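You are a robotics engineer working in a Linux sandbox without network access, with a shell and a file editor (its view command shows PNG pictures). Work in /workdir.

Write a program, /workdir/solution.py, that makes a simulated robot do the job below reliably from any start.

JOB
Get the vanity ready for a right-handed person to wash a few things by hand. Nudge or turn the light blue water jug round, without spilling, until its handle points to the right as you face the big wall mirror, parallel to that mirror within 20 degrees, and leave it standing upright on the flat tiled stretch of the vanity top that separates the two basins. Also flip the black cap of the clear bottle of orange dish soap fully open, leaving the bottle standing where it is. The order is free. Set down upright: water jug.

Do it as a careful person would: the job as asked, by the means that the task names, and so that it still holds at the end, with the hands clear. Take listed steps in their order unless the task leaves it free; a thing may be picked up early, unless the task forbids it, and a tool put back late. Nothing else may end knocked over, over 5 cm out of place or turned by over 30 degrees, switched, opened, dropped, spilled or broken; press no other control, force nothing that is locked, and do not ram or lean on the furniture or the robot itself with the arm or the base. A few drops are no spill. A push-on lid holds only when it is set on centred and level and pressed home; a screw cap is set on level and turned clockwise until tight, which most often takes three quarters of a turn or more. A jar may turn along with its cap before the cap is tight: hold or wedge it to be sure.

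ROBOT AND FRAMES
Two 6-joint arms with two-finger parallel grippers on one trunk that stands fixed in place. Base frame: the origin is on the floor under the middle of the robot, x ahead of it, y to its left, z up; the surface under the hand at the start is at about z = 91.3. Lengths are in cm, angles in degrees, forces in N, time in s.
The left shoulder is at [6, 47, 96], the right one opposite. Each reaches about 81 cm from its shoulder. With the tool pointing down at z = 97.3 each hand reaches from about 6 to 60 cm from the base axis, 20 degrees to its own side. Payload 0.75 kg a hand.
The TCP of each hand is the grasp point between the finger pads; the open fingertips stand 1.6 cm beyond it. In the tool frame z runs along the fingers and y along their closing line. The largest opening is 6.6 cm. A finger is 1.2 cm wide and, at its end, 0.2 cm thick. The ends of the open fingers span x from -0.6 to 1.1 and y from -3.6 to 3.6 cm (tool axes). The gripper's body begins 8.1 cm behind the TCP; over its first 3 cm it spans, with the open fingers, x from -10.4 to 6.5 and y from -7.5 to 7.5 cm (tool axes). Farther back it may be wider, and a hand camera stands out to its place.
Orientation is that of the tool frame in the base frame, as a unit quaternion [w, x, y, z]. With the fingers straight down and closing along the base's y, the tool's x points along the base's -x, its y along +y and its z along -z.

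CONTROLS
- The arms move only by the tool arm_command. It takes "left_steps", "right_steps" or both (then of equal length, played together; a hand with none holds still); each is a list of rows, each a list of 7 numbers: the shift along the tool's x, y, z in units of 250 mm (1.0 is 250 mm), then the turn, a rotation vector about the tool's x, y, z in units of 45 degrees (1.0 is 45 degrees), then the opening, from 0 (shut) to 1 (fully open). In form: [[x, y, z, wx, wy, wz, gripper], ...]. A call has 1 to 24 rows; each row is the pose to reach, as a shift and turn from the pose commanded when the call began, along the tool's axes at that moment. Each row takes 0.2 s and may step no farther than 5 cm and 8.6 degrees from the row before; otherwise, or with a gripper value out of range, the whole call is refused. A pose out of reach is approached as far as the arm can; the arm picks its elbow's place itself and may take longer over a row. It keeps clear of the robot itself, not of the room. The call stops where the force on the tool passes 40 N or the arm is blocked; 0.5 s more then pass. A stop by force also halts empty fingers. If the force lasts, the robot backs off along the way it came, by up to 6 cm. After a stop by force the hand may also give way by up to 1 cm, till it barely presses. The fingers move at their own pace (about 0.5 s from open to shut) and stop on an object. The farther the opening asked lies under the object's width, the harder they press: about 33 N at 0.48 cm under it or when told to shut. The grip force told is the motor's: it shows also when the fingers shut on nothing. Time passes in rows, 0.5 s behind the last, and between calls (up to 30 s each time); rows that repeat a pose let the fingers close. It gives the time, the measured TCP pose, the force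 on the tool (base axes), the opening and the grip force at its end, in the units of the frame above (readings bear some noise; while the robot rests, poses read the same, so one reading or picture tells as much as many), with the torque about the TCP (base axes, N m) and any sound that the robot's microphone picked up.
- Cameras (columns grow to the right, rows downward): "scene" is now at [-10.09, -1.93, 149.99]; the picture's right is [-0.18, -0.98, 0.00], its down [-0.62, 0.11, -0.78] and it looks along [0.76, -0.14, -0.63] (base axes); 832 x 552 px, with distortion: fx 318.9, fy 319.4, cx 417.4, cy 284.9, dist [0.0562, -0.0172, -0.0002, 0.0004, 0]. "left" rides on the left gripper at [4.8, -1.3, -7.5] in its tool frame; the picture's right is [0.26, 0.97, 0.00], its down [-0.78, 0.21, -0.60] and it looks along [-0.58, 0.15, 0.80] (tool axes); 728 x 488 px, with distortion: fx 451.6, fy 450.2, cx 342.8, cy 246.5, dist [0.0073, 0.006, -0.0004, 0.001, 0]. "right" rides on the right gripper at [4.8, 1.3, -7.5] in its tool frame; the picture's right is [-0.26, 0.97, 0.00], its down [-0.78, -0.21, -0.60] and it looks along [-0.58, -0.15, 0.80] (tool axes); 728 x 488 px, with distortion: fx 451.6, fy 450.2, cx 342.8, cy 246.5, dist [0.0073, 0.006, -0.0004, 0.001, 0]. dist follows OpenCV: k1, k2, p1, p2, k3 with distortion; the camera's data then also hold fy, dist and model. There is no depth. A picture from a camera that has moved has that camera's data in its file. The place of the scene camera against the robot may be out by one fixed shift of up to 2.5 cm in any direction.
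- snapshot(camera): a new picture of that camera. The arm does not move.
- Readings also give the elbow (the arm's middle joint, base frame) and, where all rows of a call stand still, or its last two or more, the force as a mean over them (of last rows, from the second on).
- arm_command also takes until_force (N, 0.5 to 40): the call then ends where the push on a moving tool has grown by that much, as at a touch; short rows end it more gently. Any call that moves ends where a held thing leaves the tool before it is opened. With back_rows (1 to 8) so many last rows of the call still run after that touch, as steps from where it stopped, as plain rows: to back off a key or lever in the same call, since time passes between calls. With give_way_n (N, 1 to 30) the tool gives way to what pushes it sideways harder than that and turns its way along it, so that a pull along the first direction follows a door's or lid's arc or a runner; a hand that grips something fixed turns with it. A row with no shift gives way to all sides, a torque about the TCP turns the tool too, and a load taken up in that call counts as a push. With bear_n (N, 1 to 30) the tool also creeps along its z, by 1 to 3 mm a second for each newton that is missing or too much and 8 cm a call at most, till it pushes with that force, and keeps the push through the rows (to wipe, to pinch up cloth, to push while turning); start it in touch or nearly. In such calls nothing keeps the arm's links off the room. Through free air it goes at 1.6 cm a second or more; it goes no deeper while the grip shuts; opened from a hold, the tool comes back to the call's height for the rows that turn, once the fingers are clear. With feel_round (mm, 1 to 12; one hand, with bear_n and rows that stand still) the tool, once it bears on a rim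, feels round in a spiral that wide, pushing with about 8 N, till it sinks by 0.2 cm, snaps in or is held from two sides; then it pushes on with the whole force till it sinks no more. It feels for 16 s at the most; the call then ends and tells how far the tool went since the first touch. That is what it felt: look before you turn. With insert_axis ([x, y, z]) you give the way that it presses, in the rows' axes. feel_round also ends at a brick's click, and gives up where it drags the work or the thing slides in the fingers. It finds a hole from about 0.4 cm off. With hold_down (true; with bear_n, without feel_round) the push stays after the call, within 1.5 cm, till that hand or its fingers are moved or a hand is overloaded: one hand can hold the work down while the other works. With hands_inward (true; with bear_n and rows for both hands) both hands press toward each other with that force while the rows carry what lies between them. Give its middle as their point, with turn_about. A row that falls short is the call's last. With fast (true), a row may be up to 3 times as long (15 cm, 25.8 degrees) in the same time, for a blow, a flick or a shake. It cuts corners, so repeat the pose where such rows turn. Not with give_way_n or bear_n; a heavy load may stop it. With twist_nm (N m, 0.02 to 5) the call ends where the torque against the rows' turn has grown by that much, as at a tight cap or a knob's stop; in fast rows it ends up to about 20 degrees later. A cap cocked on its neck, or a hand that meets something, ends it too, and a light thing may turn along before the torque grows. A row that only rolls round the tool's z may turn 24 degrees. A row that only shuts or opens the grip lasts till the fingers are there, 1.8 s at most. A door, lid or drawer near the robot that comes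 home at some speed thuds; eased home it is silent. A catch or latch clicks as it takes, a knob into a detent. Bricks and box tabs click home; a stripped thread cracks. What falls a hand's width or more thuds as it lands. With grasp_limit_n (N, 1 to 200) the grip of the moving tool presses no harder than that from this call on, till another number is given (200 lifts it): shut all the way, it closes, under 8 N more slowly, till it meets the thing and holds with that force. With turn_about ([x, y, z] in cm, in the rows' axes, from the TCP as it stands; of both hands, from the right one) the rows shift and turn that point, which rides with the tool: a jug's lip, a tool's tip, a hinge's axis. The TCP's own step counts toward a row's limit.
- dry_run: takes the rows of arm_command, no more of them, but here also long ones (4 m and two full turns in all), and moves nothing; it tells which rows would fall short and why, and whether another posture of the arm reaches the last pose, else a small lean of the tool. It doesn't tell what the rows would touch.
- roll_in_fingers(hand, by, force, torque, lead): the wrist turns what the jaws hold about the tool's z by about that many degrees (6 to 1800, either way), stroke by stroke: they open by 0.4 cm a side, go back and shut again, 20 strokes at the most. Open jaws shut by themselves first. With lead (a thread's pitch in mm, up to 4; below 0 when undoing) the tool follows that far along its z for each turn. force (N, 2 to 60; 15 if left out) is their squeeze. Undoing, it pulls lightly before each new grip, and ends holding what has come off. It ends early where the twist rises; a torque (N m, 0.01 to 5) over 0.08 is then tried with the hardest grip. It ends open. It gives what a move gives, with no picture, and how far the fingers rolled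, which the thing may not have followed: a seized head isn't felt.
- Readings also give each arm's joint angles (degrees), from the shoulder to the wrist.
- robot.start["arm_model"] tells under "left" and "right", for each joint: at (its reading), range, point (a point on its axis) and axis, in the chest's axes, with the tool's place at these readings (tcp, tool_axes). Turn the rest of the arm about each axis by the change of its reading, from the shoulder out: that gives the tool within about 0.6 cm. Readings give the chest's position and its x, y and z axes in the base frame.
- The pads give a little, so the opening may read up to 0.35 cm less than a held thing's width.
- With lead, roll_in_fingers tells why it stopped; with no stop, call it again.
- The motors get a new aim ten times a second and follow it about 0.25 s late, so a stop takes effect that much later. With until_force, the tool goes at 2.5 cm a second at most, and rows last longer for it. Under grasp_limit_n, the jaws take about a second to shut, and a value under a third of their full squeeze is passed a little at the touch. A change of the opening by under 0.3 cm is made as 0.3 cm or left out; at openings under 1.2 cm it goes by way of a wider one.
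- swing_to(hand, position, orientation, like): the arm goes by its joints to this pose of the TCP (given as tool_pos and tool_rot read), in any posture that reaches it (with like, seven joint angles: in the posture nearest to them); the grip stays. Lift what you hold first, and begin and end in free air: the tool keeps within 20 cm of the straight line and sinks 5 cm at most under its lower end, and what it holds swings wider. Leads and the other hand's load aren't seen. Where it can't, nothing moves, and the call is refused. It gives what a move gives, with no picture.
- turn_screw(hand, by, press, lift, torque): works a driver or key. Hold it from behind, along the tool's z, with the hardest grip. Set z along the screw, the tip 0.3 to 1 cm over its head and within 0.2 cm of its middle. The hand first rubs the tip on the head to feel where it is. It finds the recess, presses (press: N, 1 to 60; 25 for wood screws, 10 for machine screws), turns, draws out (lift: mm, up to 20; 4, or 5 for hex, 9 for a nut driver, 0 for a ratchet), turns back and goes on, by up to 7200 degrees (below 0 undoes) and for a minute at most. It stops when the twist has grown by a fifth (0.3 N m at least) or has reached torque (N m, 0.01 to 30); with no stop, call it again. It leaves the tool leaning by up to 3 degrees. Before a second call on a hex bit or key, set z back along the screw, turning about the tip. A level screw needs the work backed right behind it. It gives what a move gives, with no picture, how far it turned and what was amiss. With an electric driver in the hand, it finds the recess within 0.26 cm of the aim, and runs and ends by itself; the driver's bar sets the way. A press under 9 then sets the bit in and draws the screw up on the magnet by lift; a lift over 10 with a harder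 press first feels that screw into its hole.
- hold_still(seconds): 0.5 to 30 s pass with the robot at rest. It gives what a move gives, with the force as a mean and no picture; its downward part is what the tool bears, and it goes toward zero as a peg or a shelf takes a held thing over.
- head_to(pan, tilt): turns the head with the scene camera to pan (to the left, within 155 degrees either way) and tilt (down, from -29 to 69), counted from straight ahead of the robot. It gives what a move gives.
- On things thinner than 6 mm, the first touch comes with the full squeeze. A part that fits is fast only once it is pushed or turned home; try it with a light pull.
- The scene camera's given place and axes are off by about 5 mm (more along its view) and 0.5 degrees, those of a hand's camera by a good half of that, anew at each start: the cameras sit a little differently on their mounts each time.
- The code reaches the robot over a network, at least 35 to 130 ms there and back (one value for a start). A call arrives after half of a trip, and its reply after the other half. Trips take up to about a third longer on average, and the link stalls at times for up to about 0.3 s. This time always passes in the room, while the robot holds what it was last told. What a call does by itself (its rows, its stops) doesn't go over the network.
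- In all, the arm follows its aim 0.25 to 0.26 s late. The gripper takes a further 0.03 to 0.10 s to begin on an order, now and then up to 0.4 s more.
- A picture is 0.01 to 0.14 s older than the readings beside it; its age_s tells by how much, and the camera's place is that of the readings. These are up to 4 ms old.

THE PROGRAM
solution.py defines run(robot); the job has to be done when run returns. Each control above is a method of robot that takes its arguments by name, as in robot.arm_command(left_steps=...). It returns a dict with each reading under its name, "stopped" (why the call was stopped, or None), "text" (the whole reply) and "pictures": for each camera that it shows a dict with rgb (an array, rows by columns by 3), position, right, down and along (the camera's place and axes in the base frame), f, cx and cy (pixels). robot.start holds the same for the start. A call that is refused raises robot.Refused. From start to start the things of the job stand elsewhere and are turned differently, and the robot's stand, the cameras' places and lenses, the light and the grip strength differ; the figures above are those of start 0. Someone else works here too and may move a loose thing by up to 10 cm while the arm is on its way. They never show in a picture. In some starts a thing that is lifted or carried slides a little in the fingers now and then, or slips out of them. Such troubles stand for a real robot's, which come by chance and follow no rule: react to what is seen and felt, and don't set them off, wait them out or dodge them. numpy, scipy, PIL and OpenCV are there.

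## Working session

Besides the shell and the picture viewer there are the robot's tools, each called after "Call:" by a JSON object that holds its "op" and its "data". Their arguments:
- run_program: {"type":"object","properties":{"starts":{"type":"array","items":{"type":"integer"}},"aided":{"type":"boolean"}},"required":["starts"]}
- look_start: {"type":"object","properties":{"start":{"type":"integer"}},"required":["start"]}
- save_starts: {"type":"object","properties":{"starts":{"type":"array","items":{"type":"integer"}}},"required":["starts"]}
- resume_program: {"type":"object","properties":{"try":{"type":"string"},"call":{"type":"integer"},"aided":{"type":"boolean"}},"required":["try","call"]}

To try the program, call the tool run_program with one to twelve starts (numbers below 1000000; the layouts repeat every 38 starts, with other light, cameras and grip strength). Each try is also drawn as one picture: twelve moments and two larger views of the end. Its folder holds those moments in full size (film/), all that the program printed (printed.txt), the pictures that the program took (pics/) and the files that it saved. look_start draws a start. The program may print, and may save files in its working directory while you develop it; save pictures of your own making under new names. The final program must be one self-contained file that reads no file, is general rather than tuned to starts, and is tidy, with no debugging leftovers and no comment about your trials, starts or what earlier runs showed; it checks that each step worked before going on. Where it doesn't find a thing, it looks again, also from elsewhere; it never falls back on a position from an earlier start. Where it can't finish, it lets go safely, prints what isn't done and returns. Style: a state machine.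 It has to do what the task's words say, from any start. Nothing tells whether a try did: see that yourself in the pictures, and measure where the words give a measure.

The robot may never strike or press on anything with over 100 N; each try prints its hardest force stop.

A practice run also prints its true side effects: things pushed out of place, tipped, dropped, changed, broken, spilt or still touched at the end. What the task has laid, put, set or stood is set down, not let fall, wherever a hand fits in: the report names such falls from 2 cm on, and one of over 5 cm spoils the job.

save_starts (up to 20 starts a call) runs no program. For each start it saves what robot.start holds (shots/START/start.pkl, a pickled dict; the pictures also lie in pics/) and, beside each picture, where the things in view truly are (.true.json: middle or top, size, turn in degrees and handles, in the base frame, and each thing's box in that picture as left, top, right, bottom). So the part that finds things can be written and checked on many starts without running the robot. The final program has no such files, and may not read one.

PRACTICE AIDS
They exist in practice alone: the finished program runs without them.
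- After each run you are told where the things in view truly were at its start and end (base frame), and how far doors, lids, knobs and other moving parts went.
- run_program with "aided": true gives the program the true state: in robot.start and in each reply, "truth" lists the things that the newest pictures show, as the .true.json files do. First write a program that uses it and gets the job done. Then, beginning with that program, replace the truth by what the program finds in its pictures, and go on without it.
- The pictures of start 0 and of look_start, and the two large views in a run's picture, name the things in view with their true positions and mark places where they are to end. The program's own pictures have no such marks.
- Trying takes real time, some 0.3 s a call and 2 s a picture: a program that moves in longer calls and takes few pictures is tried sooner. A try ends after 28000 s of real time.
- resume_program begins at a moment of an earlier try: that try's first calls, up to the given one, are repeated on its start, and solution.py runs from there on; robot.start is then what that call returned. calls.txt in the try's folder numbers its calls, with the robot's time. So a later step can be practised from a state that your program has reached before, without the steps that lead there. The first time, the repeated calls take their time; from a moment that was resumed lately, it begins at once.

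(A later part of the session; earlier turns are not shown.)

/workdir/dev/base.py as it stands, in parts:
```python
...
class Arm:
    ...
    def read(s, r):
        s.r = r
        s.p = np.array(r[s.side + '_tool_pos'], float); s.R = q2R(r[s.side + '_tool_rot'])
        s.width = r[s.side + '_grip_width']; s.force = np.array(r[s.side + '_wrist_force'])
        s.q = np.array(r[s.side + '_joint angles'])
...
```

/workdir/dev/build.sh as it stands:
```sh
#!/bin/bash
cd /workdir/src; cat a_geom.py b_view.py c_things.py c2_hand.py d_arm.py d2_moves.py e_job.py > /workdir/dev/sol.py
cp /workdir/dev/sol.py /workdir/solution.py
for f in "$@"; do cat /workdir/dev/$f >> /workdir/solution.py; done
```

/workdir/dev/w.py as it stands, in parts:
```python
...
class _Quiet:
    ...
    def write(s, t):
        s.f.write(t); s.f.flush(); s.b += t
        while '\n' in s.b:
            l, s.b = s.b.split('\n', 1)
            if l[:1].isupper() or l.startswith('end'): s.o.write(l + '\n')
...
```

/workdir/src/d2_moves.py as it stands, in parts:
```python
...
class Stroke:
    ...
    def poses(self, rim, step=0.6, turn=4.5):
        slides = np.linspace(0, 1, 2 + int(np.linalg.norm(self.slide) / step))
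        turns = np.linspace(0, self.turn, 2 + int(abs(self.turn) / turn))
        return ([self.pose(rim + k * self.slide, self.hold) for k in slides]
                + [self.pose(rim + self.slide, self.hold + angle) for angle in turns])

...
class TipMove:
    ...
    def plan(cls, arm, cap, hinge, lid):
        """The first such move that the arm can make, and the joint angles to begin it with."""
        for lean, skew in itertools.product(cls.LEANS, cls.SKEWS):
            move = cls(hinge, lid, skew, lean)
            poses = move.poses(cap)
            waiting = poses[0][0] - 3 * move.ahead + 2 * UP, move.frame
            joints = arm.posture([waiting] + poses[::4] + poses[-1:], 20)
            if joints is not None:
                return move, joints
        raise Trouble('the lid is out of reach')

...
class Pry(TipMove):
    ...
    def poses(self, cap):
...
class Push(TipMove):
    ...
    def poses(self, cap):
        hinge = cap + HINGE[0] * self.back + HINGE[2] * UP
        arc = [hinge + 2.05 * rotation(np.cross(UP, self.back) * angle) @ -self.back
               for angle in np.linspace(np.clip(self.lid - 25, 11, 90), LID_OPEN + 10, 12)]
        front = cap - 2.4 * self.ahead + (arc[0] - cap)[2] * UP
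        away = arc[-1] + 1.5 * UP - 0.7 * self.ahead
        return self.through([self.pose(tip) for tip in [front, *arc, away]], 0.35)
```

```bash
cd /workdir; cat src/d_arm.py; cat dev/w.py; cat dev/x3.py; cat dev/sm.py
```

```text
# ---------------------------------------------------------------- the arms

class Arm:
    """One arm. Its joints come to rest short of their aims, so motions lead them by that lag."""

    def __init__(self, robot, side):
        self.robot, self.side = robot, side
        model = robot.start['arm_model'][side]
        chest, origin = np.array(robot.start['chest axes']).T, robot.start['chest position']
        self.moving = [i for i, axis in enumerate(model['axis']) if np.linalg.norm(axis) > 0.5]
        self.home = np.array(model['at'], float)[self.moving]
        self.limits = np.array(model['range'], float)[self.moving].T
        self.limits[0, 2] = STRAIGHT_ELBOW
        self.pivots = np.array(model['point'])[self.moving] @ chest.T + origin
        self.axes = [unit(chest @ model['axis'][i]) for i in self.moving]
        self.home_pose = chest @ model['tcp'] + origin, chest @ orthonormal(model['tool_axes'])
        self.shoulder = self.pivots[1]
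        self.lag = {1: np.array([-0.1, -0.3, -0.45, -0.3, -0.1, -0.1]),
                    -1: np.array([0.1, 1.8, 0.65, 0.1, 0.5, 0.1])}
        self.opening = OPENING
        self.note(robot.start)
        self.aim = self.pose()
        self.camera = HandCamera(robot.start['pictures'][side], self.home_pose, self.width)

    def note(self, reply):
        self.joints = np.array(reply[self.side + '_joint angles'], float)[self.moving]
        self.width = reply[self.side + '_grip_width']

    def forward(self, joints):
        """The tool's pose at these joint angles, and how it changes with them."""
        frame, shift, axes, pivots = np.eye(3), np.zeros(3), [], []
        for axis, pivot, change in zip(self.axes, self.pivots, joints - self.home):
            axes.append(frame @ axis)
            pivots.append(frame @ pivot + shift)
            frame = frame @ rotation(axis * change)
            shift = pivots[-1] - frame @ pivot
        place = frame @ self.home_pose[0] + shift
        jacobian = np.vstack([np.radians(np.cross(axes, place - pivots)).T, np.transpose(axes)])
        return (place, frame @ self.home_pose[1]), jacobian

    def pose(self, joints=None):
        return self.forward(self.joints if joints is None else joints)[0]

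    def inverse(self, pose, joints):
        """The joint angles near these that come closest to the pose, and whether they reach it."""
        weight = np.array([1, 1, 1, 0.3, 0.3, 0.3])
        for _ in range(40):
            (place, frame), jacobian = self.forward(joints)
            error = np.r_[pose[0] - place, rotation_vector(pose[1] @ frame.T)] * weight
            if np.linalg.norm(error) < 0.005:
                return joints, True
            jacobian = jacobian * weight[:, None]
            step = jacobian.T @ np.linalg.solve(jacobian @ jacobian.T + 1e-4 * np.eye(6), error)
            joints = np.clip(joints + step * min(1, 15 / np.abs(step).max()), *self.limits)
        return joints, False

    def stretch(self, pose):
        """How far the wrist is from the shoulder."""
        return np.linalg.norm(pose[0] + pose[1] @ WRIST - self.shoulder)

    def eased(self, pose, back=0.0):
        """The pose, drawn back along the fingers and leaned outward till it is within reach."""
        across = np.cross(toward(heading_of(pose[0] - self.shoulder)), UP)
        for lean in range(0, 60, 3):
            frame = rotation(across * lean) @ pose[1]
            place = pose[0] - back * frame[:, 2]
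            if self.stretch((place, frame)) < MAX_STRETCH - 1:
                break
        return place, frame

    def posture(self, poses, bend=14):
        """Joint angles for the first pose from which all can be passed with a bent wrist, or None."""
        if max(self.stretch(pose) for pose in poses) > MAX_STRETCH:
            return None
        waist = heading_of(poses[0][0] - self.shoulder)
        for wrist in sorted(WRIST_SEEDS, key=lambda wrist: np.abs(wrist - self.joints[3:]).sum()):
            path = [np.array([waist, 0.0, 90.0, *wrist])]
            for pose in poses:
                joints, reached = self.inverse(pose, path[-1])
                margin = np.minimum(joints - self.limits[0], self.limits[1] - joints).min()
                if not reached or margin < 5 or joints[4] < bend:
                    break
                path.append(joints)
            else:
                return path[1]
        return None

    def command(self, poses):
        """Send the tool through these poses, one row each. Trouble if the robot stops."""
        for first in range(0, len(poses), 24):
            place, frame = self.aim
            part = poses[first:first + 24]
            rows = [[*(frame.T @ (p - place) / 25), *(rotation_vector(frame.T @ f) / 45),
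                     self.opening / OPENING] for p, f in part]
            reply = self.robot.arm_command(**{self.side + '_steps': np.array(rows).tolist()})
            self.note(reply)
            self.aim = self.pose() if reply['stopped'] else part[-1]
            if reply['stopped']:
                raise Trouble('the %s arm stopped: %s' % (self.side, reply['stopped']))

    def drive(self, path, free=False):
        """Bring the joints themselves along this path. In free air their lag is measured anew."""
        start = self.joints
        passed, way = start.copy(), np.zeros(6, int)
        aims = self.inverse(self.aim, start)[0].copy()
        rows = [self.aim]
        for wanted in path:
            for j, change in enumerate(wanted - passed):
                if abs(change) > 0.08 or change * way[j] > 0:
                    way[j], passed[j] = np.sign(change), wanted[j]
                    aims[j] = wanted[j] - self.lag[way[j]][j]
            rows += between(rows[-1], self.pose(aims), 4.8, 8.3)
        self.command(rows[1:] + rows[-1:])
        for j in np.flatnonzero(way) if free else ():
            miss = self.joints[j] - aims[j] - self.lag[way[j]][j]
            if (self.joints[j] - start[j]) * way[j] > 0.15 or miss * way[j] < 0:
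                self.lag[way[j]][j] += 0.5 * np.clip(miss, -1, 1)

    def follow(self, poses, free=False):
        """Bring the tool through these poses."""
        path = [self.joints]
        for pose in poses:
            path.append(self.inverse(pose, path[-1])[0])
        self.drive(path[1:], free)

    def glide(self, pose, step=2.0, free=True):
        """Move in a straight line."""
        self.follow(between(self.pose(), pose, step, 5.0), free)

    def travel(self, joints):
        """Move by the joints through free air, with the shoulder raising the way to an arch."""
        start, first, last = self.joints, self.pose()[0], self.pose(joints)[0]
        n = max(2, math.ceil(np.abs(joints - start).max() / 6.5),
                math.ceil(np.linalg.norm(last - first) / 3))
        path = []
        for share in np.arange(1, n + 1) / n:
            path.append(start + (joints - start) * share)
            (place, _), jacobian = self.forward(path[-1])
            arch = first[2] + (last - first)[2] * share + min(n / 3, 3) * math.sin(math.pi * share)
            path[-1][1] += max(0, arch - place[2]) / jacobian[2, 1]
        self.drive(path)

    def reach(self, poses):
        """Travel to the first of these poses that the arm can take, with ease if possible."""
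        for pose in sorted(poses, key=lambda pose: self.stretch(pose) > EASY_STRETCH):
            joints = self.posture([pose])
            if joints is not None:
                return self.travel(joints)
        raise Trouble('the %s arm cannot reach that far' % self.side)

    def place(self, corner, target, frame, tolerance):
        """Bring a point of the tool to the target, in as many small moves as it takes."""
        for _ in range(6):
            place, now = self.pose()
            askew = np.linalg.norm(rotation_vector(now.T @ frame))
            if np.abs(place + now @ corner - target).max() < tolerance and askew < 3:
                return
            wanted = frame if askew > 1.5 else now
            self.glide((target - wanted @ corner, wanted), step=0.7)

    def grip(self, opening):
        """Set the fingers and give the width at which they come to rest."""
        self.opening = opening
        self.command([self.aim] * 5)
        return self.width

    def release(self):
        if self.opening == 0:
            self.grip(OPENING)

    def go_home(self):
        self.opening = OPENING
        self.travel(self.home)

    def retreat(self):
        """Draw the fingers back along themselves and up."""
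        place, frame = self.pose()
        self.follow([self.eased((place + k * 0.7 * (UP - frame[:, 2]), frame)) for k in range(1, 7)])

    def look(self):
        picture = self.robot.snapshot(camera=self.side)['pictures'][self.side]
        return self.camera.view(picture, self.pose(), self.width)




# ---- development wrapper
import pickle as _pk
np.set_printoptions(precision=2, suppress=True, linewidth=200)
_L = []; _T = {}; _F = []; _S = {'t': 0, 'f': 0}
def _truth():
    j, b, l = (_T.get(k) for k in ('water jug', 'dish soap bottle', 'dish soap bottle lid'))
    return ' '.join([f"J{j['centre']} y{j['yaw']} t{j['tilt']}" if j else '', f"B{b['centre']} y{b['yaw']} t{b['tilt']}" if b else '', f"L{l.get('now')}" if l else ''])
class _Robot:
    def __init__(s, r): s.r = r; s.start = r.start; s.Refused = r.Refused
    def __getattr__(s, n):
        def call(**k):
            rep = getattr(s.r, n)(**k)
            for t in rep.get('truth') or []: _T[t['name']] = t
            _S['t'] = rep.get('time_s', _S['t'])
            if n == 'arm_command':
                side = [a for a in k if a.endswith('_steps')][0][:-6]; _S['f'] = max(_S['f'], np.linalg.norm(rep[side + '_wrist_force']))
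                if 'sound' in rep['text'].lower() or 'heard' in rep['text'].lower(): print('   SOUND', [l for l in rep['text'].splitlines() if 'sound' in l.lower() or 'heard' in l.lower()])
            _L.append((_S.get('state'), n, {a: b for a, b in rep.items() if a != 'text'}))
            return rep
        return call
_fo = fit_outline
def fit_outline(*a):
    r = _fo(*a); _F.append(r); return r
_be = bearing
def bearing(*a):
    r = _be(*a); print('   bearing plain %.2f at %.0f' % r); return r
def _wrapf(name):
    f = globals()[name]
    def g(*a, **k):
        _F.clear(); r = f(*a, **k)
        if _F:
            b = max(_F, key=lambda f: (f[1] - .35) * f[2])
            print('  ', name, b[0], 'share %.2f' % b[1], [(round(f[0][6]), round((f[1] - .35) * f[2])) for f in _F] if len(_F) > 1 else '', '|', _truth())
        else: print('  ', name, r)
        _L.append((_S.get('state'), name, (a[0].position, a[0].axes, list(_F), a[1:])))
        return r
    globals()[name] = g
for _n in ('find_jug', 'find_cap', 'find_bottle'): _wrapf(_n)
_tg = tab_gloss
def tab_gloss(v, cap):
    g = _tg(v, cap); k = g.argmax(); _L.append((_S.get('state'), 'find_hinge', (v.position, v.axes, [], (cap,))))
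    print('   gloss from %.0f: %.3f at %.0f, others %.3f' % (heading_of(cap - v.position), g[k], HEADINGS[k], g[np.abs(wrap(HEADINGS - HEADINGS[k])) > 15].max())); return g
def _wraps(name):
    f = getattr(Job, name)
    def g(self):
        _S['state'] = name; _S['f'] = 0
        if name != 'choose': print('%s t=%.0f call %d' % (name, _S['t'], sum(1 for l in _L if not l[1].startswith('find_'))))
        if name == 'grip_jug': k = self.stroke; print('   stroke', f'turn {k.turn:.0f} slide {k.slide[:2]} lean {k.lean} hold {wrap(k.hold-self.handle):.0f} side {k.side}')
        try: return f(self)
        finally:
            if _S['f'] > 25: print('   force %.0f' % _S['f'])
    setattr(Job, name, g)
for _s in State:
    if _s is not State.END: _wraps(_s.name.lower())
_grip = Arm.grip
def _g(self, o):
    w = _grip(self, o)
    if o < 6: print('   grip', o, '->', w, 'at', self.pose()[0])
    return w
Arm.grip = _g
_place = Arm.place
def _p(self, corner, target, frame, tol):
    n = len(_L); _place(self, corner, target, frame, tol); p, f = self.pose()
    print('   place', len(_L) - n, 'moves, miss', p + f @ corner - target, 'askew %.1f' % np.linalg.norm(rotation_vector(f.T @ frame)))
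Arm.place = _p
def run(robot):
    try: Job(_Robot(robot)).run()
    finally:
        print('end t=%.0f' % _S['t']); _pk.dump(_L, open('log.pkl', 'wb'))
import sys as _sys, io as _io
class _Quiet:
    """Full log to a file; only lines with RESULT or from the program reach the reply."""
    def __init__(s): s.f = open('full.txt', 'w'); s.o = _sys.stdout; s.b = ''
    def write(s, t):
        s.f.write(t); s.f.flush(); s.b += t
        while '\n' in s.b:
            l, s.b = s.b.split('\n', 1)
            if l[:1].isupper() or l.startswith('end'): s.o.write(l + '\n')
    def flush(s): s.o.flush()
_sys.stdout = _Quiet()

# ---- experiment: the cap alone
_init=Job.__init__
def _i(s,r): _init(s,r); s.parts=s.parts[1:]
Job.__init__=_i; Job.review=lambda s: State.END
_follow=Arm.follow
def _f(s,poses,free=False):
    _follow(s,poses,free)
    if len(poses)>12: print('   moved',len(poses),_truth()[-44:])
Arm.follow=_f
import sys,glob,re
# short summary of the logs of a run:  python3 sm.py 023
for d in sorted(glob.glob(f'/workdir/runs/{sys.argv[1]}*')):
    try: L=open(d+'/full.txt').read().splitlines()
    except OSError: continue
    out=[];st=''
    for l in L:
        if re.match(r'[a-z_]+ t=',l): st=l.split()[0]; continue
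        m=re.search(r'share ([\d.]+)',l)
        if 'find_jug' in l and m and (st=='grip_jug' or float(m[1])<.7): out.append(f'{st[0]}J{m[1]}')
        elif 'find_cap' in l and m and float(m[1])<.78: out.append(f'{st}C{m[1]}')
        elif 'stroke' in l: out.append('['+re.sub(r'\s+',' ',l.strip()[7:])+']')
        elif 'grip 0' in l: out.append('w'+l.split()[3])
        elif 'gloss' in l: out.append('('+l.strip()[11:]+')')
        elif 'force' in l and int(l.split()[1])>=30: out.append('F'+l.split()[1])
        elif 'place' in l and '6 moves' in l: out.append('P6'+l[l.index('['):l.index(']')+1])
        elif 'SOUND' in l: out.append(l.strip()[:90])
        elif l.startswith('The lid'): out.append('L'+l.split()[4])
        elif l.startswith('The handle'): out.append('H'+l.split()[3])
        elif l[:1].isupper() and not l.startswith('Done'): out.append('!!'+l)
    print(d.split('/')[-1],' '.join(out))
```

```bash
cd /workdir; python3 - <<'E'
p='src/d2_moves.py'; s=open(p).read()
s=s.replace("LID_OPEN + 10, 12)]","LID_OPEN + 5, 12)]").replace("for tip in [front, *arc, away]], 0.35)","for tip in [front, *arc, away]], 0.15)")
s=s.replace("poses[::4] + poses[-1:]","poses[::6] + poses[-1:]")
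open(p,'w').write(s)
E
bash dev/build.sh w.py; cd dev; cat mock.py | head -80; time OMP_NUM_THREADS=1 python3 mock.py 2>&1 | tail -50
```

```text
import pickle,sys,time,json,io,contextlib
import sol
from sol import *
from multiprocessing import Pool
np.set_printoptions(precision=1,suppress=True,linewidth=220)
real_jug=sol.find_jug; real_handle=sol.find_handle
BODY=np.array([[x,y,z] for x in(-6.5,0,6.5) for y in(-5,0,5) for z in(-8.1,-11)]+[[0.3,y*w,z] for y in(-1,1) for w,z in((3.4,1.6),(4,-1),(5,-4))]+[[7,0,-6],[7,0,-12],[0,0,-20]])
class Mock:
    class Refused(Exception): pass
    def __init__(s,n,dj=(0,0),db=(0,0),dh=0):
        s.start=pickle.load(open(f'/workdir/shots/{n}/start.pkl','rb'))
        T={t['name']:t for t in json.load(open(f'/workdir/shots/{n}/pics/000_scene.true.json'))['things']}
        j=T['water jug']; s.rim=np.array(j['centre'])-1.7*toward(j['yaw'])+[*dj,0]; s.rim[2]=105.4; s.rim0=s.rim.copy(); s.handle=j['yaw']; s.cap=np.array(T['dish soap bottle']['centre'])+9.5*UP+[*db,0]; s.lid=0; s.hinge=28+dh
        s.A={k:Arm(s,k) for k in('left','right')}; s.rows=0; s.held=None; s.clear={}; s.notes=[]
    def arm_command(s,**k):
        (key,rows),=k.items(); side=key[:-6]; a=s.A[side]; P,F=a.aim; prev=np.zeros(7)
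        import inspect
        names=[f.function for f in inspect.stack(0)]; state=[n for n in names if n.upper() in State.__members__][0]; how='travel' if 'travel' in names else 'other'
        for r in rows:
            r=np.array(r); assert np.linalg.norm(r[:3]-prev[:3])*25<5.001; prev=r
            a.aim=P+F@r[:3]*25,F@rotation(r[3:6]*45); j,ok=a.inverse(a.aim,a.joints)
            if not ok: s.notes.append('short '+state)
            if np.abs(j-a.joints).max()>20: s.notes.append(f'jump {state} {np.abs(j-a.joints).max():.0f}')
            a.joints=j; a.width=r[6]*6.6; s.rows+=1
            if how=='travel':
                pts=BODY@a.aim[1].T+a.aim[0]
                dj=np.hypot(np.maximum(np.linalg.norm((pts-s.rim)[:,:2],axis=1)-5.5,0),np.maximum(pts[:,2]-105.4,0)).min()
                db=np.hypot(np.maximum(np.linalg.norm((pts-s.cap)[:,:2],axis=1)-2.0,0),np.maximum(pts[:,2]-s.cap[2]-1.5,0)).min()
                s.clear[state]=min(s.clear.get(state,99),dj,db)
        w=a.width
        if w<.1: w=0.27 if side=='left' else 1.9
        return {'stopped':None,side+'_joint angles':list(np.insert(a.joints,2,0)),side+'_grip_width':w}
    def snapshot(s,camera): return {'pictures':{camera:s.start['pictures'][camera]}}
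def one(args):
    n=args[0]; m=Mock(*args)
    sol.Arm.look=lambda self:'hand'
    sol.find_jug=lambda v,near=None,reach=0: m.rim.copy()
    sol.find_handle=lambda *a: m.handle
    sol.find_bottle=lambda v: m.cap.copy()
    sol.find_cap=lambda v,*a:(m.cap.copy(),m.lid)
    sol.find_hinge=lambda g:m.hinge; sol.tab_gloss=lambda v,c:0
    class J(Job):
        def __init__(s,r):
            Job.__init__(s,r)
            if len(args)>2: s.parts[0].done=True; s.goal=m.handle
        def grip_jug(s):
            a=s.left; P,F=s.stroke.approach(a,s.rim)[0]; v=View(m.start['pictures']['left']); v=a.camera.view(m.start['pictures']['left'],(P,F),6.6)
            m.notes.append('vis %.2f'%v.shows(v.project(circle(JUG_RIM,0)+s.rim)).mean()); return Job.grip_jug(s)
        def find_tab(s):
            r=Job.find_tab(s); F=s.right.pose()[1]; m.notes.append('tabview %.0f'%heading_of(F@s.right.camera.axes[:,2])); return r
        def check_lid(s):
            r=Job.check_lid(s) if m.lid<100 else None
            if r: F=s.right.pose()[1]; m.notes.append('checkview %.0f e%.0f'%(heading_of(F@s.right.camera.axes[:,2]),s.right.joints[2]))
            return r or Job.check_lid(s)
        def turn_jug(s):
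            k=s.stroke; m.notes.append(f'[turn {k.turn:.0f} slide {k.slide[:2]} lean {k.lean} hold {wrap(k.hold-s.handle):.0f} side {k.side}]')
            m.rim=m.rim+k.slide; m.handle+=k.turn; return Job.turn_jug(s)
        def move_tip(s,kind):
            mv,j=kind.plan(s.right,s.cap,s.hinge,s.lid); m.notes.append(f'[{kind.__name__} skew {wrap(heading_of(mv.ahead)-m.hinge):.0f}]')
            r=Job.move_tip(s,kind); m.lid=30 if kind is Pry else 150; return r
    room=sol.Counter.room; cache={}
    def room2(c,v,rim):
        if 'r' not in cache: cache['r']=room(c,v,m.rim0-[*(args[1] if len(args)>1 else (0,0)),0])[1]
        return (c.places-rim)*[1,1,0],cache['r']
    sol.Counter.room=room2
    o=io.StringIO(); t0=time.time()
    with contextlib.redirect_stdout(o): J(m).run()
    sol.Counter.room=room
    bad=[l for l in o.getvalue().splitlines() if l.split(':')[0].isupper() or 'NOT' in l]
    return f'{args} {time.time()-t0:.0f}s rows {m.rows} {" ".join(dict.fromkeys(m.notes))} low {({k:round(float(v),1) for k,v in m.clear.items() if v<2.5})} {list(dict.fromkeys(bad))}'
if __name__=='__main__':
    cases=eval(sys.argv[1]) if len(sys.argv)>1 else [(n,) for n in range(38)]
    with Pool(2) as p:
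        for l in p.imap(one,cases): print(l,flush=True)
(0,) 3s rows 483 vis 0.90 [turn 166 slide [ 0.2 -0.7] lean 0 hold -90 side -90] tabview 44 [Pry skew 4] checkview 89 e72 [Push skew 15] low {'find_tab': 2.0} []
(1,) 4s rows 429 vis 0.90 [turn 70 slide [ 0.1 -1. ] lean 0 hold -90 side 90] tabview 38 [Pry skew 4] checkview 79 e68 [Push skew 15] low {'find_tab': 1.8} []
(2,) 3s rows 459 vis 0.82 [turn 99 slide [-0.2  0.9] lean 0 hold -90 side 90] tabview 39 [Pry skew 4] checkview 89 e69 [Push skew 15] low {'find_tab': 1.8} []
(3,) 3s rows 493 vis 0.90 [turn -78 slide [6.8 0.3] lean 0 hold 90 side -90] tabview 44 [Pry skew 4] checkview 89 e72 [Push skew 15] low {'find_tab': 1.9} []
(4,) 3s rows 467 vis 0.90 [turn 48 slide [ 5.4 -2.7] lean 0 hold 90 side 90] tabview 39 [Pry skew 4] checkview 89 e69 [Push skew 15] low {'find_tab': 2.0} []
(5,) 4s rows 464 vis 0.78 [turn -152 slide [ 5.8 -0.2] lean 0 hold 90 side -90] tabview 44 [Pry skew 4] checkview 89 e74 [Push skew 15] low {'find_tab': 1.7} []
(6,) 3s rows 484 vis 0.90 [turn 153 slide [ 0.2 -0.8] lean 24 hold -110 side -90] tabview 39 [Pry skew 4] checkview 89 e70 [Push skew 15] low {'find_tab': 2.1} []
(7,) 3s rows 459 vis 0.75 [turn 55 slide [-0.2 -0.3] lean 0 hold -90 side 90] tabview 44 [Pry skew 4] checkview 89 e73 [Push skew 15] low {'find_tab': 1.9} []
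(8,) 3s rows 480 vis 0.88 [turn -65 slide [3.6 0.1] lean 0 hold -90 side 90] tabview 39 [Pry skew 4] checkview 89 e70 [Push skew 15] low {'find_tab': 1.3} []
(9,) 3s rows 453 vis 0.90 [turn -54 slide [ 3.5 -0.1] lean 0 hold 90 side -90] tabview 39 [Pry skew 4] checkview 89 e69 [Push skew 15] low {'find_tab': 2.2} []
(10,) 3s rows 440 vis 0.90 [turn 125 slide [ 0.7 -0.5] lean 0 hold -50 side 90] tabview 44 [Pry skew 4] checkview 89 e73 [Push skew 15] low {'find_tab': 1.5} []
(11,) 3s rows 466 vis 0.93 [turn -109 slide [4.5 1.2] lean 12 hold 110 side -90] tabview 38 [Pry skew 4] checkview 79 e70 [Push skew 15] low {'find_tab': 1.5} []
(12,) 3s rows 491 vis 0.80 [turn -109 slide [-0.4  0.8] lean 0 hold 130 side -90] tabview 42 [Pry skew 4] checkview 79 e69 [Push skew 15] low {'find_tab': 2.2} []
(13,) 3s rows 458 vis 0.90 [turn -87 slide [ 0.4 -0.8] lean 0 hold -110 side 90] tabview 44 [Pry skew 4] checkview 89 e72 [Push skew 15] low {'find_tab': 1.8} []
(14,) 3s rows 499 vis 0.90 [turn 135 slide [6.  0.1] lean 24 hold -130 side -90] tabview 33 [Pry skew 4] checkview 79 e66 [Push skew 15] low {'find_tab': 1.7} []
(15,) 3s rows 431 vis 0.88 [turn -41 slide [0.1 0.1] lean 0 hold -130 side 90] tabview 39 [Pry skew 4] checkview 89 e70 [Push skew 15] low {'find_tab': 1.9} []
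(16,) 3s rows 513 vis 0.88 [turn -179 slide [-11.7  -5.7] lean 24 hold 70 side -90] tabview 39 [Pry skew 4] checkview 89 e71 [Push skew 15] low {'find_tab': 1.7} []
(17,) 3s rows 473 vis 0.82 [turn -68 slide [0.1 1. ] lean 0 hold 90 side -90] tabview 44 [Pry skew 4] checkview 89 e72 [Push skew 15] low {'find_tab': 2.2} []
(18,) 3s rows 505 vis 0.88 [turn -115 slide [6.6 1.3] lean 0 hold 130 side -90] tabview 39 [Pry skew 4] checkview 89 e70 [Push skew 15] low {'find_tab': 1.6} []
(19,) 3s rows 475 vis 0.80 [turn 47 slide [-0.9 -1.7] lean 0 hold -90 side -90] tabview 38 [Pry skew 4] checkview 79 e69 [Push skew 15] low {'find_tab': 1.6} []
(20,) 2s rows 523 vis 0.75 [turn -175 slide [3.2 1.3] lean 0 hold 90 side -90] tabview 39 [Pry skew 4] checkview 89 e72 [Push skew 15] low {'find_tab': 1.4} []
(21,) 4s rows 498 vis 0.88 [turn 141 slide [-2.5  5.1] lean 12 hold -70 side -90] tabview 42 [Pry skew 4] checkview 79 e70 [Push skew 15] low {'find_tab': 1.8} []
(22,) 3s rows 517 vis 0.82 [turn 178 slide [ 0.2 -0. ] lean 0 hold -70 side -90] tabview 38 [Pry skew 4] checkview 79 e68 [Push skew 15] low {'find_tab': 2.0} []
(23,) 4s rows 480 vis 0.82 [turn -68 slide [4.9 1. ] lean 0 hold 90 side -90] tabview 49 [Pry skew 4] checkview 89 e74 [Push skew 15] low {'find_tab': 1.7} []
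(24,) 3s rows 506 vis 0.82 [turn -102 slide [9.1 0.2] lean 0 hold 130 side -90] tabview 34 [Pry skew 4] checkview 89 e66 [Push skew 15] low {'find_tab': 1.8} []
(25,) 4s rows 512 vis 0.80 [turn 40 slide [3.7 0.6] lean 0 hold 90 side 90] tabview 39 [Pry skew 4] checkview 89 e69 [Push skew 15] low {'find_tab': 2.4} []
(26,) 3s rows 590 vis 0.90 [turn -88 slide [-2.   4.1] lean 0 hold 90 side 90] vis 0.88 [turn -88 slide [0. 0.] lean 0 hold 130 side -90] tabview 38 [Pry skew 4] checkview 79 e67 [Push skew 15] low {'find_tab': 1.9} []
(27,) 3s rows 468 vis 0.82 [turn -147 slide [-8.   1.5] lean 12 hold 90 side -90] tabview 39 [Pry skew 4] checkview 89 e71 [Push skew 15] low {'find_tab': 1.6} []
(28,) 3s rows 452 vis 0.90 [turn 86 slide [-0.1 -0.2] lean 0 hold -90 side 90] tabview 49 [Pry skew 4] checkview 89 e73 [Push skew 15] low {'find_tab': 2.0} []
(29,) 4s rows 458 vis 0.88 [turn -120 slide [ 2.9 -0.5] lean 0 hold 90 side -90] tabview 44 [Pry skew 4] checkview 89 e73 [Push skew 15] low {'find_tab': 1.6} []
(30,) 3s rows 505 vis 0.90 [turn 135 slide [-7.5  2.9] lean 24 hold -90 side -90] tabview 44 [Pry skew 4] checkview 89 e73 [Push skew 15] low {'find_tab': 2.0} []
(31,) 4s rows 473 vis 0.90 [turn 99 slide [-4.  -0.1] lean 24 hold -130 side -90] tabview 39 [Pry skew 4] checkview 89 e70 [Push skew 15] low {'find_tab': 1.9} []
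(32,) 6s rows 599 vis 0.78 [turn 72 slide [-9.2  5.4] lean -24 hold -50 side 90] vis 0.88 [turn 72 slide [0. 0.] lean 0 hold -90 side 90] tabview 39 [Pry skew 4] checkview 89 e71 [Push skew 15] low {'find_tab': 1.3} []
(33,) 3s rows 451 vis 0.93 [turn -85 slide [-0.1  4.4] lean 12 hold 130 side -90] tabview 39 [Pry skew 4] checkview 89 e69 [Push skew 15] low {'find_tab': 1.8} []
(34,) 4s rows 445 vis 0.78 [turn -56 slide [ 2.  -3.2] lean 0 hold 90 side -90] tabview 39 [Pry skew 4] checkview 89 e68 [Push skew 15] low {'find_tab': 2.2} []
(35,) 3s rows 480 vis 0.95 [turn -92 slide [-0.7 -1.1] lean 24 hold -110 side 90] tabview 34 [Pry skew 4] checkview 89 e66 [Push skew 15] low {'find_tab': 1.8} []
(36,) 3s rows 487 vis 0.82 [turn 107 slide [-0.1 -0.4] lean 12 hold -110 side -90] tabview 39 [Pry skew 4] checkview 89 e71 [Push skew 15] low {'find_tab': 1.7} []
(37,) 5s rows 532 vis 0.93 [turn -166 slide [-11.9  -4.4] lean 36 hold 70 side -90] tabview 42 [Pry skew 4] checkview 89 e54 [Push skew 15] low {'find_tab': 1.6} []
real	1m22.758s
user	2m28.443s
sys	0m9.129s
```

Call:
{"op": "run_program", "data": {"starts": [62,41,56,113,54,70], "aided": true}}

```text
start 62: the program ran to its end; ended at 145 s after 52 calls; force stops 0; side effects: none; picture: runs/026_start62/film.png
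truly, at the start (base frame, cm): water jug middle [31.1, 10.6, 98.4], turned 11.0 degrees; dish soap bottle lid middle [57.7, -36.2, 110.7], turned to -0.0 degrees (shut 0.0, open 150.0); grey cleaning cloth middle [32.9, 28.7, 92.6], its own corners [[22.5, 20.3, 86.7], [47.0, 23.9, 93.3], [46.7, 31.8, 89.5], [21.3, 36.4, 87.4]], 36% lying open; orange cleaning cloth middle [42.7, -15.1, 94.5], its own corners [[39.4, -28.4, 91.6], [54.2, -16.1, 91.6], [48.4, -6.1, 91.6], [29.4, -10.0, 91.6]], 57% lying open; dish soap bottle middle [57.8, -36.2, 100.8], turned -62.0 degrees; window side drain stopper middle [48.5, 46.5, 80.1], slid to 0.0 (shut 0.0, open 0.8); window side cold tap middle [68.8, 37.4, 95.9], turned to 0.0 degrees (shut 0.0, open 80.0)
truly, at the end (base frame, cm): water jug middle [37.2, 6.9, 98.3], turned -85.0 degrees; vanity top top [52.0, -11.0, 91.3], turned 0.0 degrees; dish soap bottle lid middle [60.0, -35.0, 110.8], turned to 150.0 degrees (shut 0.0, open 150.0); grey cleaning cloth middle [32.9, 28.7, 92.6], its own corners [[22.5, 20.3, 86.7], [47.0, 23.9, 93.3], [46.7, 31.8, 89.5], [21.3, 36.4, 87.4]], 36% lying open; orange cleaning cloth middle [42.7, -15.1, 94.5], its own corners [[39.4, -28.4, 91.6], [54.2, -16.1, 91.6], [48.4, -6.1, 91.6], [29.4, -10.0, 91.6]], 57% lying open; dish soap bottle middle [57.8, -36.2, 100.8], turned -62.0 degrees; window side drain stopper middle [48.5, 46.5, 80.1], slid to 0.0 (shut 0.0, open 0.8); window side cold tap middle [68.8, 37.4, 95.9], turned to 0.0 degrees (shut 0.0, open 80.0)
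truly, parts that move: dish soap bottle lid turns from 0 (shut) to 150 (open) degrees: -0 at the start, -0 to 150 on the way, 150 at the end; window side drain stopper slides from 0 (shut) to 8 (open) mm: 0 at the start, 0 to 0 on the way, 0 at the end; window side cold tap turns from 0 (shut) to 80 (open) degrees: 0 at the start, 0 to 0 on the way, 0 at the end; doorway side hot tap turns from 0 (shut) to 80 (open) degrees: 0 at the start, 0 to 0 on the way, 0 at the end; doorway side drain lift rod slides from 0 (shut) to 24 (open) mm: -0 at the start, -0 to -0 on the way, -0 at the end; doorway side drain stopper slides from 0 (shut) to 8 (open) mm: 0 at the start, 0 to 0 on the way, 0 at the end; doorway side cold tap turns from 0 (shut) to 80 (open) degrees: 0 at the start, 0 to 0 on the way, 0 at the end
The handle is -102 degrees off, with 4 cm of room round the jug
The handle is -2 degrees off, with 11 cm of room round the jug
The lid stands at 105 degrees
The lid stands at 154 degrees
Done: turning the jug
Done: opening the cap
end t=144

start 41: the program ran to its end; ended at 139 s after 52 calls; force stops 0; side effects: none; picture: runs/026_start41/film.png
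truly, at the start (base frame, cm): water jug middle [32.4, 16.3, 98.4], turned -13.0 degrees; dish soap bottle lid middle [57.7, -26.2, 110.7], turned to -0.0 degrees (shut 0.0, open 150.0); grey cleaning cloth middle [32.9, 38.7, 92.6], its own corners [[22.5, 30.3, 86.7], [47.0, 33.9, 93.3], [46.7, 41.8, 89.5], [21.3, 46.4, 87.4]], 36% lying open; dish soap bottle middle [57.8, -26.2, 100.8], turned -62.0 degrees; window side drain stopper middle [48.5, 56.5, 80.1], slid to 0.0 (shut 0.0, open 0.8); doorway side drain stopper middle [48.5, -58.0, 80.1], slid to 0.0 (shut 0.0, open 0.8); doorway side hot tap middle [68.8, -47.1, 95.9], turned to 0.0 degrees (shut 0.0, open 80.0); window side cold tap middle [68.8, 47.4, 95.9], turned to 0.0 degrees (shut 0.0, open 80.0)
truly, at the end (base frame, cm): water jug middle [35.9, 17.5, 98.3], turned -87.0 degrees; vanity top top [52.0, -1.0, 91.3], turned 0.0 degrees; dish soap bottle lid middle [60.0, -25.0, 110.8], turned to 150.0 degrees (shut 0.0, open 150.0); grey cleaning cloth middle [32.9, 38.7, 92.6], its own corners [[22.5, 30.3, 86.7], [47.0, 33.9, 93.3], [46.7, 41.8, 89.5], [21.3, 46.4, 87.4]], 36% lying open; dish soap bottle middle [57.8, -26.2, 100.8], turned -62.0 degrees; window side drain stopper middle [48.5, 56.5, 80.1], slid to 0.0 (shut 0.0, open 0.8); doorway side drain stopper middle [48.5, -58.0, 80.1], slid to 0.0 (shut 0.0, open 0.8); window side cold tap middle [68.8, 47.4, 95.9], turned to 0.0 degrees (shut 0.0, open 80.0); doorway side hot tap middle [68.8, -47.1, 95.9], turned to 0.0 degrees (shut 0.0, open 80.0)
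truly, parts that move: dish soap bottle lid turns from 0 (shut) to 150 (open) degrees: -0 at the start, -0 to 150 on the way, 150 at the end; window side drain stopper slides from 0 (shut) to 8 (open) mm: 0 at the start, 0 to 0 on the way, 0 at the end; doorway side drain stopper slides from 0 (shut) to 8 (open) mm: 0 at the start, 0 to 0 on the way, 0 at the end; doorway side hot tap turns from 0 (shut) to 80 (open) degrees: 0 at the start, 0 to 0 on the way, 0 at the end; window side cold tap turns from 0 (shut) to 80 (open) degrees: 0 at the start, 0 to 0 on the way, 0 at the end; window side top vanity drawer slides from 0 (shut) to 350 (open) mm: 0 at the start, 0 to 0 on the way, 0 at the end; doorway side drain lift rod slides from 0 (shut) to 24 (open) mm: -0 at the start, -0 to -0 on the way, -0 at the end; doorway side cold tap turns from 0 (shut) to 80 (open) degrees: 0 at the start, 0 to 0 on the way, 0 at the end
The handle is -77 degrees off, with 5 cm of room round the jug
The handle is -3 degrees off, with 10 cm of room round the jug
The lid stands at 95 degrees
The lid stands at 154 degrees
Done: turning the jug
Done: opening the cap
end t=138

start 56: the program ran to its end; ended at 182 s after 66 calls; force stops 0; side effects: none; picture: runs/026_start56/film.png
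truly, at the start (base frame, cm): water jug middle [33.4, 8.9, 98.4], turned 25.0 degrees; dish soap bottle lid middle [57.7, -31.2, 110.7], turned to -0.0 degrees (shut 0.0, open 150.0); grey cleaning cloth middle [32.9, 33.7, 92.6], its own corners [[22.5, 25.3, 86.7], [47.0, 28.9, 93.3], [46.7, 36.8, 89.5], [21.3, 41.4, 87.4]], 36% lying open; dish soap bottle middle [57.8, -31.2, 100.8], turned -62.0 degrees; window side drain stopper middle [48.5, 51.5, 80.1], slid to 0.0 (shut 0.0, open 0.8); doorway side drain stopper middle [48.5, -63.0, 80.1], slid to 0.0 (shut 0.0, open 0.8); window side cold tap middle [68.8, 42.4, 95.9], turned to 0.0 degrees (shut 0.0, open 80.0); doorway side hot tap middle [68.8, -52.1, 95.9], turned to 0.0 degrees (shut 0.0, open 80.0); orange cleaning cloth middle [42.7, -10.1, 94.5], its own corners [[39.4, -23.4, 91.6], [54.2, -11.1, 91.6], [48.4, -1.1, 91.6], [29.4, -5.0, 91.6]], 57% lying open
truly, at the end (base frame, cm): water jug middle [36.7, 7.3, 98.3], turned -86.0 degrees; vanity top top [52.0, -6.0, 91.3], turned 0.0 degrees; dish soap bottle lid middle [59.1, -30.9, 110.8], turned to 150.0 degrees (shut 0.0, open 150.0); grey cleaning cloth middle [32.9, 33.7, 92.6], its own corners [[22.5, 25.3, 86.7], [47.0, 28.9, 93.3], [46.7, 36.8, 89.5], [21.3, 41.4, 87.4]], 36% lying open; dish soap bottle middle [56.9, -31.9, 100.8], turned -66.0 degrees; window side drain stopper middle [48.5, 51.5, 80.1], slid to 0.0 (shut 0.0, open 0.8); doorway side drain stopper middle [48.5, -63.0, 80.1], slid to 0.0 (shut 0.0, open 0.8); window side cold tap middle [68.8, 42.4, 95.9], turned to 0.0 degrees (shut 0.0, open 80.0); doorway side hot tap middle [68.8, -52.1, 95.9], turned to 0.0 degrees (shut 0.0, open 80.0); orange cleaning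 cloth middle [42.7, -10.1, 94.5], its own corners [[39.4, -23.4, 91.6], [54.2, -11.1, 91.6], [48.4, -1.1, 91.6], [29.4, -5.0, 91.6]], 57% lying open
truly, parts that move: dish soap bottle lid turns from 0 (shut) to 150 (open) degrees: -0 at the start, -0 to 150 on the way, 150 at the end; window side drain stopper slides from 0 (shut) to 8 (open) mm: 0 at the start, 0 to 0 on the way, 0 at the end; doorway side drain stopper slides from 0 (shut) to 8 (open) mm: 0 at the start, 0 to 0 on the way, 0 at the end; window side cold tap turns from 0 (shut) to 80 (open) degrees: 0 at the start, 0 to 0 on the way, 0 at the end; doorway side hot tap turns from 0 (shut) to 80 (open) degrees: 0 at the start, 0 to 0 on the way, 0 at the end; doorway side drain lift rod slides from 0 (shut) to 24 (open) mm: -0 at the start, -0 to -0 on the way, -0 at the end
The handle is -113 degrees off, with 6 cm of room round the jug
The handle is -3 degrees off, with 10 cm of room round the jug
The lid stands at 0 degrees
The lid stands at 118 degrees
The lid stands at 155 degrees
Done: turning the jug
Done: opening the cap
end t=181

start 113: the program ran to its end; ended at 237 s after 91 calls; force stops 0; side effects: none; picture: runs/026_start113/film.png
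truly, at the start (base frame, cm): water jug middle [57.8, 24.0, 98.3], turned 76.0 degrees; dish soap bottle lid middle [62.7, -26.2, 110.7], turned to -0.0 degrees (shut 0.0, open 150.0); grey cleaning cloth middle [37.9, 38.7, 92.6], its own corners [[27.5, 30.3, 86.7], [52.0, 33.9, 93.3], [51.7, 41.8, 89.5], [26.3, 46.4, 87.4]], 36% lying open; dish soap bottle middle [62.8, -26.2, 100.8], turned -62.0 degrees; window side drain stopper middle [53.5, 56.5, 80.1], slid to 0.0 (shut 0.0, open 0.8); doorway side drain stopper middle [53.5, -58.0, 80.1], slid to 0.0 (shut 0.0, open 0.8)
truly, at the end (base frame, cm): water jug middle [45.7, 20.4, 98.3], turned -92.0 degrees; vanity top top [57.0, -1.0, 91.3], turned 0.0 degrees; dish soap bottle lid middle [65.0, -25.0, 110.8], turned to 150.0 degrees (shut 0.0, open 150.0); grey cleaning cloth middle [37.9, 38.7, 92.6], its own corners [[27.5, 30.3, 86.7], [52.0, 33.9, 93.3], [51.7, 41.8, 89.5], [26.3, 46.4, 87.4]], 36% lying open; dish soap bottle middle [62.8, -26.2, 100.8], turned -62.0 degrees; window side drain stopper middle [53.5, 56.5, 80.1], slid to 0.0 (shut 0.0, open 0.8); doorway side drain stopper middle [53.5, -58.0, 80.1], slid to 0.0 (shut 0.0, open 0.8)
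truly, parts that move: dish soap bottle lid turns from 0 (shut) to 150 (open) degrees: -0 at the start, -0 to 150 on the way, 150 at the end; window side drain stopper slides from 0 (shut) to 8 (open) mm: 0 at the start, 0 to 0 on the way, 0 at the end; doorway side drain stopper slides from 0 (shut) to 8 (open) mm: 0 at the start, 0 to 0 on the way, 0 at the end; window side cold tap turns from 0 (shut) to 80 (open) degrees: 0 at the start, 0 to 0 on the way, 0 at the end; doorway side hot tap turns from 0 (shut) to 80 (open) degrees: 0 at the start, 0 to 0 on the way, 0 at the end; doorway side cold tap turns from 0 (shut) to 80 (open) degrees: 0 at the start, 0 to 0 on the way, 0 at the end
The handle is -172 degrees off, with 10 cm of room round the jug
The handle is -86 degrees off, with 11 cm of room round the jug
The handle is -36 degrees off, with 10 cm of room round the jug
The handle is -18 degrees off, with 10 cm of room round the jug
The handle is 2 degrees off, with 10 cm of room round the jug
The lid stands at 58 degrees
The lid stands at 151 degrees
Done: turning the jug
Done: opening the cap
end t=236

start 54: the program ran to its end; ended at 169 s after 63 calls; force stops 0; side effects: none; picture: runs/026_start54/film.png
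truly, at the start (base frame, cm): water jug middle [52.2, 19.4, 98.3], turned 89.0 degrees; dish soap bottle lid middle [57.7, -31.2, 110.7], turned to -0.0 degrees (shut 0.0, open 150.0); grey cleaning cloth middle [32.9, 33.7, 92.6], its own corners [[22.5, 25.3, 86.7], [47.0, 28.9, 93.3], [46.7, 36.8, 89.5], [21.3, 41.4, 87.4]], 36% lying open; dish soap bottle middle [57.8, -31.2, 100.8], turned -62.0 degrees; window side drain stopper middle [48.5, 51.5, 80.1], slid to 0.0 (shut 0.0, open 0.8); doorway side drain stopper middle [48.5, -63.0, 80.1], slid to 0.0 (shut 0.0, open 0.8); window side cold tap middle [68.8, 42.4, 95.9], turned to 0.0 degrees (shut 0.0, open 80.0); doorway side hot tap middle [68.8, -52.1, 95.9], turned to 0.0 degrees (shut 0.0, open 80.0); orange cleaning cloth middle [42.7, -10.1, 94.5], its own corners [[39.4, -23.4, 91.6], [54.2, -11.1, 91.6], [48.4, -1.1, 91.6], [29.4, -5.0, 91.6]], 57% lying open
truly, at the end (base frame, cm): water jug middle [42.3, 10.3, 98.3], turned -98.0 degrees; vanity top top [52.0, -6.0, 91.3], turned 0.0 degrees; dish soap bottle lid middle [60.0, -30.0, 110.8], turned to 150.0 degrees (shut 0.0, open 150.0); grey cleaning cloth middle [32.9, 33.7, 92.6], its own corners [[22.5, 25.3, 86.7], [47.0, 28.9, 93.3], [46.7, 36.8, 89.5], [21.3, 41.4, 87.4]], 36% lying open; dish soap bottle middle [57.8, -31.2, 100.8], turned -62.0 degrees; window side drain stopper middle [48.5, 51.5, 80.1], slid to 0.0 (shut 0.0, open 0.8); window side cold tap middle [68.8, 42.4, 95.9], turned to 0.0 degrees (shut 0.0, open 80.0); doorway side drain stopper middle [48.5, -63.0, 80.1], slid to 0.0 (shut 0.0, open 0.8); doorway side hot tap middle [68.8, -52.1, 95.9], turned to 0.0 degrees (shut 0.0, open 80.0); orange cleaning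 cloth middle [42.7, -10.1, 94.5], its own corners [[39.4, -23.4, 91.6], [54.2, -11.1, 91.6], [48.4, -1.1, 91.6], [29.4, -5.0, 91.6]], 57% lying open
truly, parts that move: dish soap bottle lid turns from 0 (shut) to 150 (open) degrees: -0 at the start, -0 to 150 on the way, 150 at the end; window side drain stopper slides from 0 (shut) to 8 (open) mm: 0 at the start, 0 to 0 on the way, 0 at the end; doorway side drain stopper slides from 0 (shut) to 8 (open) mm: 0 at the start, 0 to 0 on the way, 0 at the end; window side cold tap turns from 0 (shut) to 80 (open) degrees: 0 at the start, 0 to 0 on the way, 0 at the end; doorway side hot tap turns from 0 (shut) to 80 (open) degrees: 0 at the start, 0 to 0 on the way, 0 at the end; window side drain lift rod slides from 0 (shut) to 24 (open) mm: -0 at the start, -0 to -0 on the way, -0 at the end; doorway side drain lift rod slides from 0 (shut) to 24 (open) mm: -0 at the start, -0 to -0 on the way, -0 at the end; doorway side cold tap turns from 0 (shut) to 80 (open) degrees: 0 at the start, 0 to 0 on the way, 0 at the end
The handle is 173 degrees off, with 10 cm of room round the jug
The handle is 91 degrees off, with 12 cm of room round the jug
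The handle is 9 degrees off, with 10 cm of room round the jug
The lid stands at 63 degrees
The lid stands at 155 degrees
Done: turning the jug
Done: opening the cap
end t=169

start 70: the program ran to its end; ended at 177 s after 70 calls; force stops 0; side effects: none; picture: runs/026_start70/film.png
truly, at the start (base frame, cm): water jug middle [51.2, 11.0, 98.3], turned 126.0 degrees; dish soap bottle lid middle [57.7, -31.2, 110.7], turned to -0.0 degrees (shut 0.0, open 150.0); grey cleaning cloth middle [32.9, 33.7, 92.6], its own corners [[22.5, 25.3, 86.7], [47.0, 28.9, 93.3], [46.7, 36.8, 89.5], [21.3, 41.4, 87.4]], 36% lying open; dish soap bottle middle [57.8, -31.2, 100.8], turned -62.0 degrees; window side drain stopper middle [48.5, 51.5, 80.1], slid to 0.0 (shut 0.0, open 0.8); doorway side drain stopper middle [48.5, -63.0, 80.1], slid to 0.0 (shut 0.0, open 0.8); window side cold tap middle [68.8, 42.4, 95.9], turned to 0.0 degrees (shut 0.0, open 80.0); doorway side hot tap middle [68.8, -52.1, 95.9], turned to 0.0 degrees (shut 0.0, open 80.0); orange cleaning cloth middle [42.7, -10.1, 94.5], its own corners [[39.4, -23.4, 91.6], [54.2, -11.1, 91.6], [48.4, -1.1, 91.6], [29.4, -5.0, 91.6]], 57% lying open
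truly, at the end (base frame, cm): water jug middle [41.0, 11.0, 98.3], turned -94.0 degrees; vanity top top [52.0, -6.0, 91.3], turned 0.0 degrees; dish soap bottle lid middle [60.0, -30.1, 110.8], turned to 150.0 degrees (shut 0.0, open 150.0); grey cleaning cloth middle [32.9, 33.7, 92.6], its own corners [[22.5, 25.3, 86.7], [47.0, 28.9, 93.3], [46.7, 36.8, 89.5], [21.3, 41.4, 87.4]], 36% lying open; dish soap bottle middle [57.8, -31.2, 100.8], turned -63.0 degrees; window side drain stopper middle [48.5, 51.5, 80.1], slid to 0.0 (shut 0.0, open 0.8); window side cold tap middle [68.8, 42.4, 95.9], turned to 0.0 degrees (shut 0.0, open 80.0); doorway side drain stopper middle [48.5, -63.0, 80.1], slid to 0.0 (shut 0.0, open 0.8); orange cleaning cloth middle [42.7, -10.1, 94.5], its own corners [[39.4, -23.4, 91.6], [54.2, -11.1, 91.6], [48.4, -1.1, 91.6], [29.4, -5.0, 91.6]], 57% lying open; doorway side hot tap middle [68.8, -52.1, 95.9], turned to 0.0 degrees (shut 0.0, open 80.0)
truly, parts that move: dish soap bottle lid turns from 0 (shut) to 150 (open) degrees: -0 at the start, -0 to 150 on the way, 150 at the end; window side drain stopper slides from 0 (shut) to 8 (open) mm: 0 at the start, 0 to 0 on the way, 0 at the end; doorway side drain stopper slides from 0 (shut) to 8 (open) mm: 0 at the start, 0 to 0 on the way, 0 at the end; window side cold tap turns from 0 (shut) to 80 (open) degrees: 0 at the start, 0 to 0 on the way, 0 at the end; doorway side hot tap turns from 0 (shut) to 80 (open) degrees: 0 at the start, 0 to 0 on the way, 0 at the end; window side drain lift rod slides from 0 (shut) to 24 (open) mm: -0 at the start, -0 to -0 on the way, -0 at the end; doorway side cold tap turns from 0 (shut) to 80 (open) degrees: 0 at the start, 0 to 0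 on the way, 0 at the end
The handle is 140 degrees off, with 11 cm of room round the jug
The handle is 72 degrees off, with 11 cm of room round the jug
The handle is 4 degrees off, with 10 cm of room round the jug
The lid stands at 107 degrees
The lid stands at 158 degrees
Done: turning the jug
Done: opening the cap
end t=177
```

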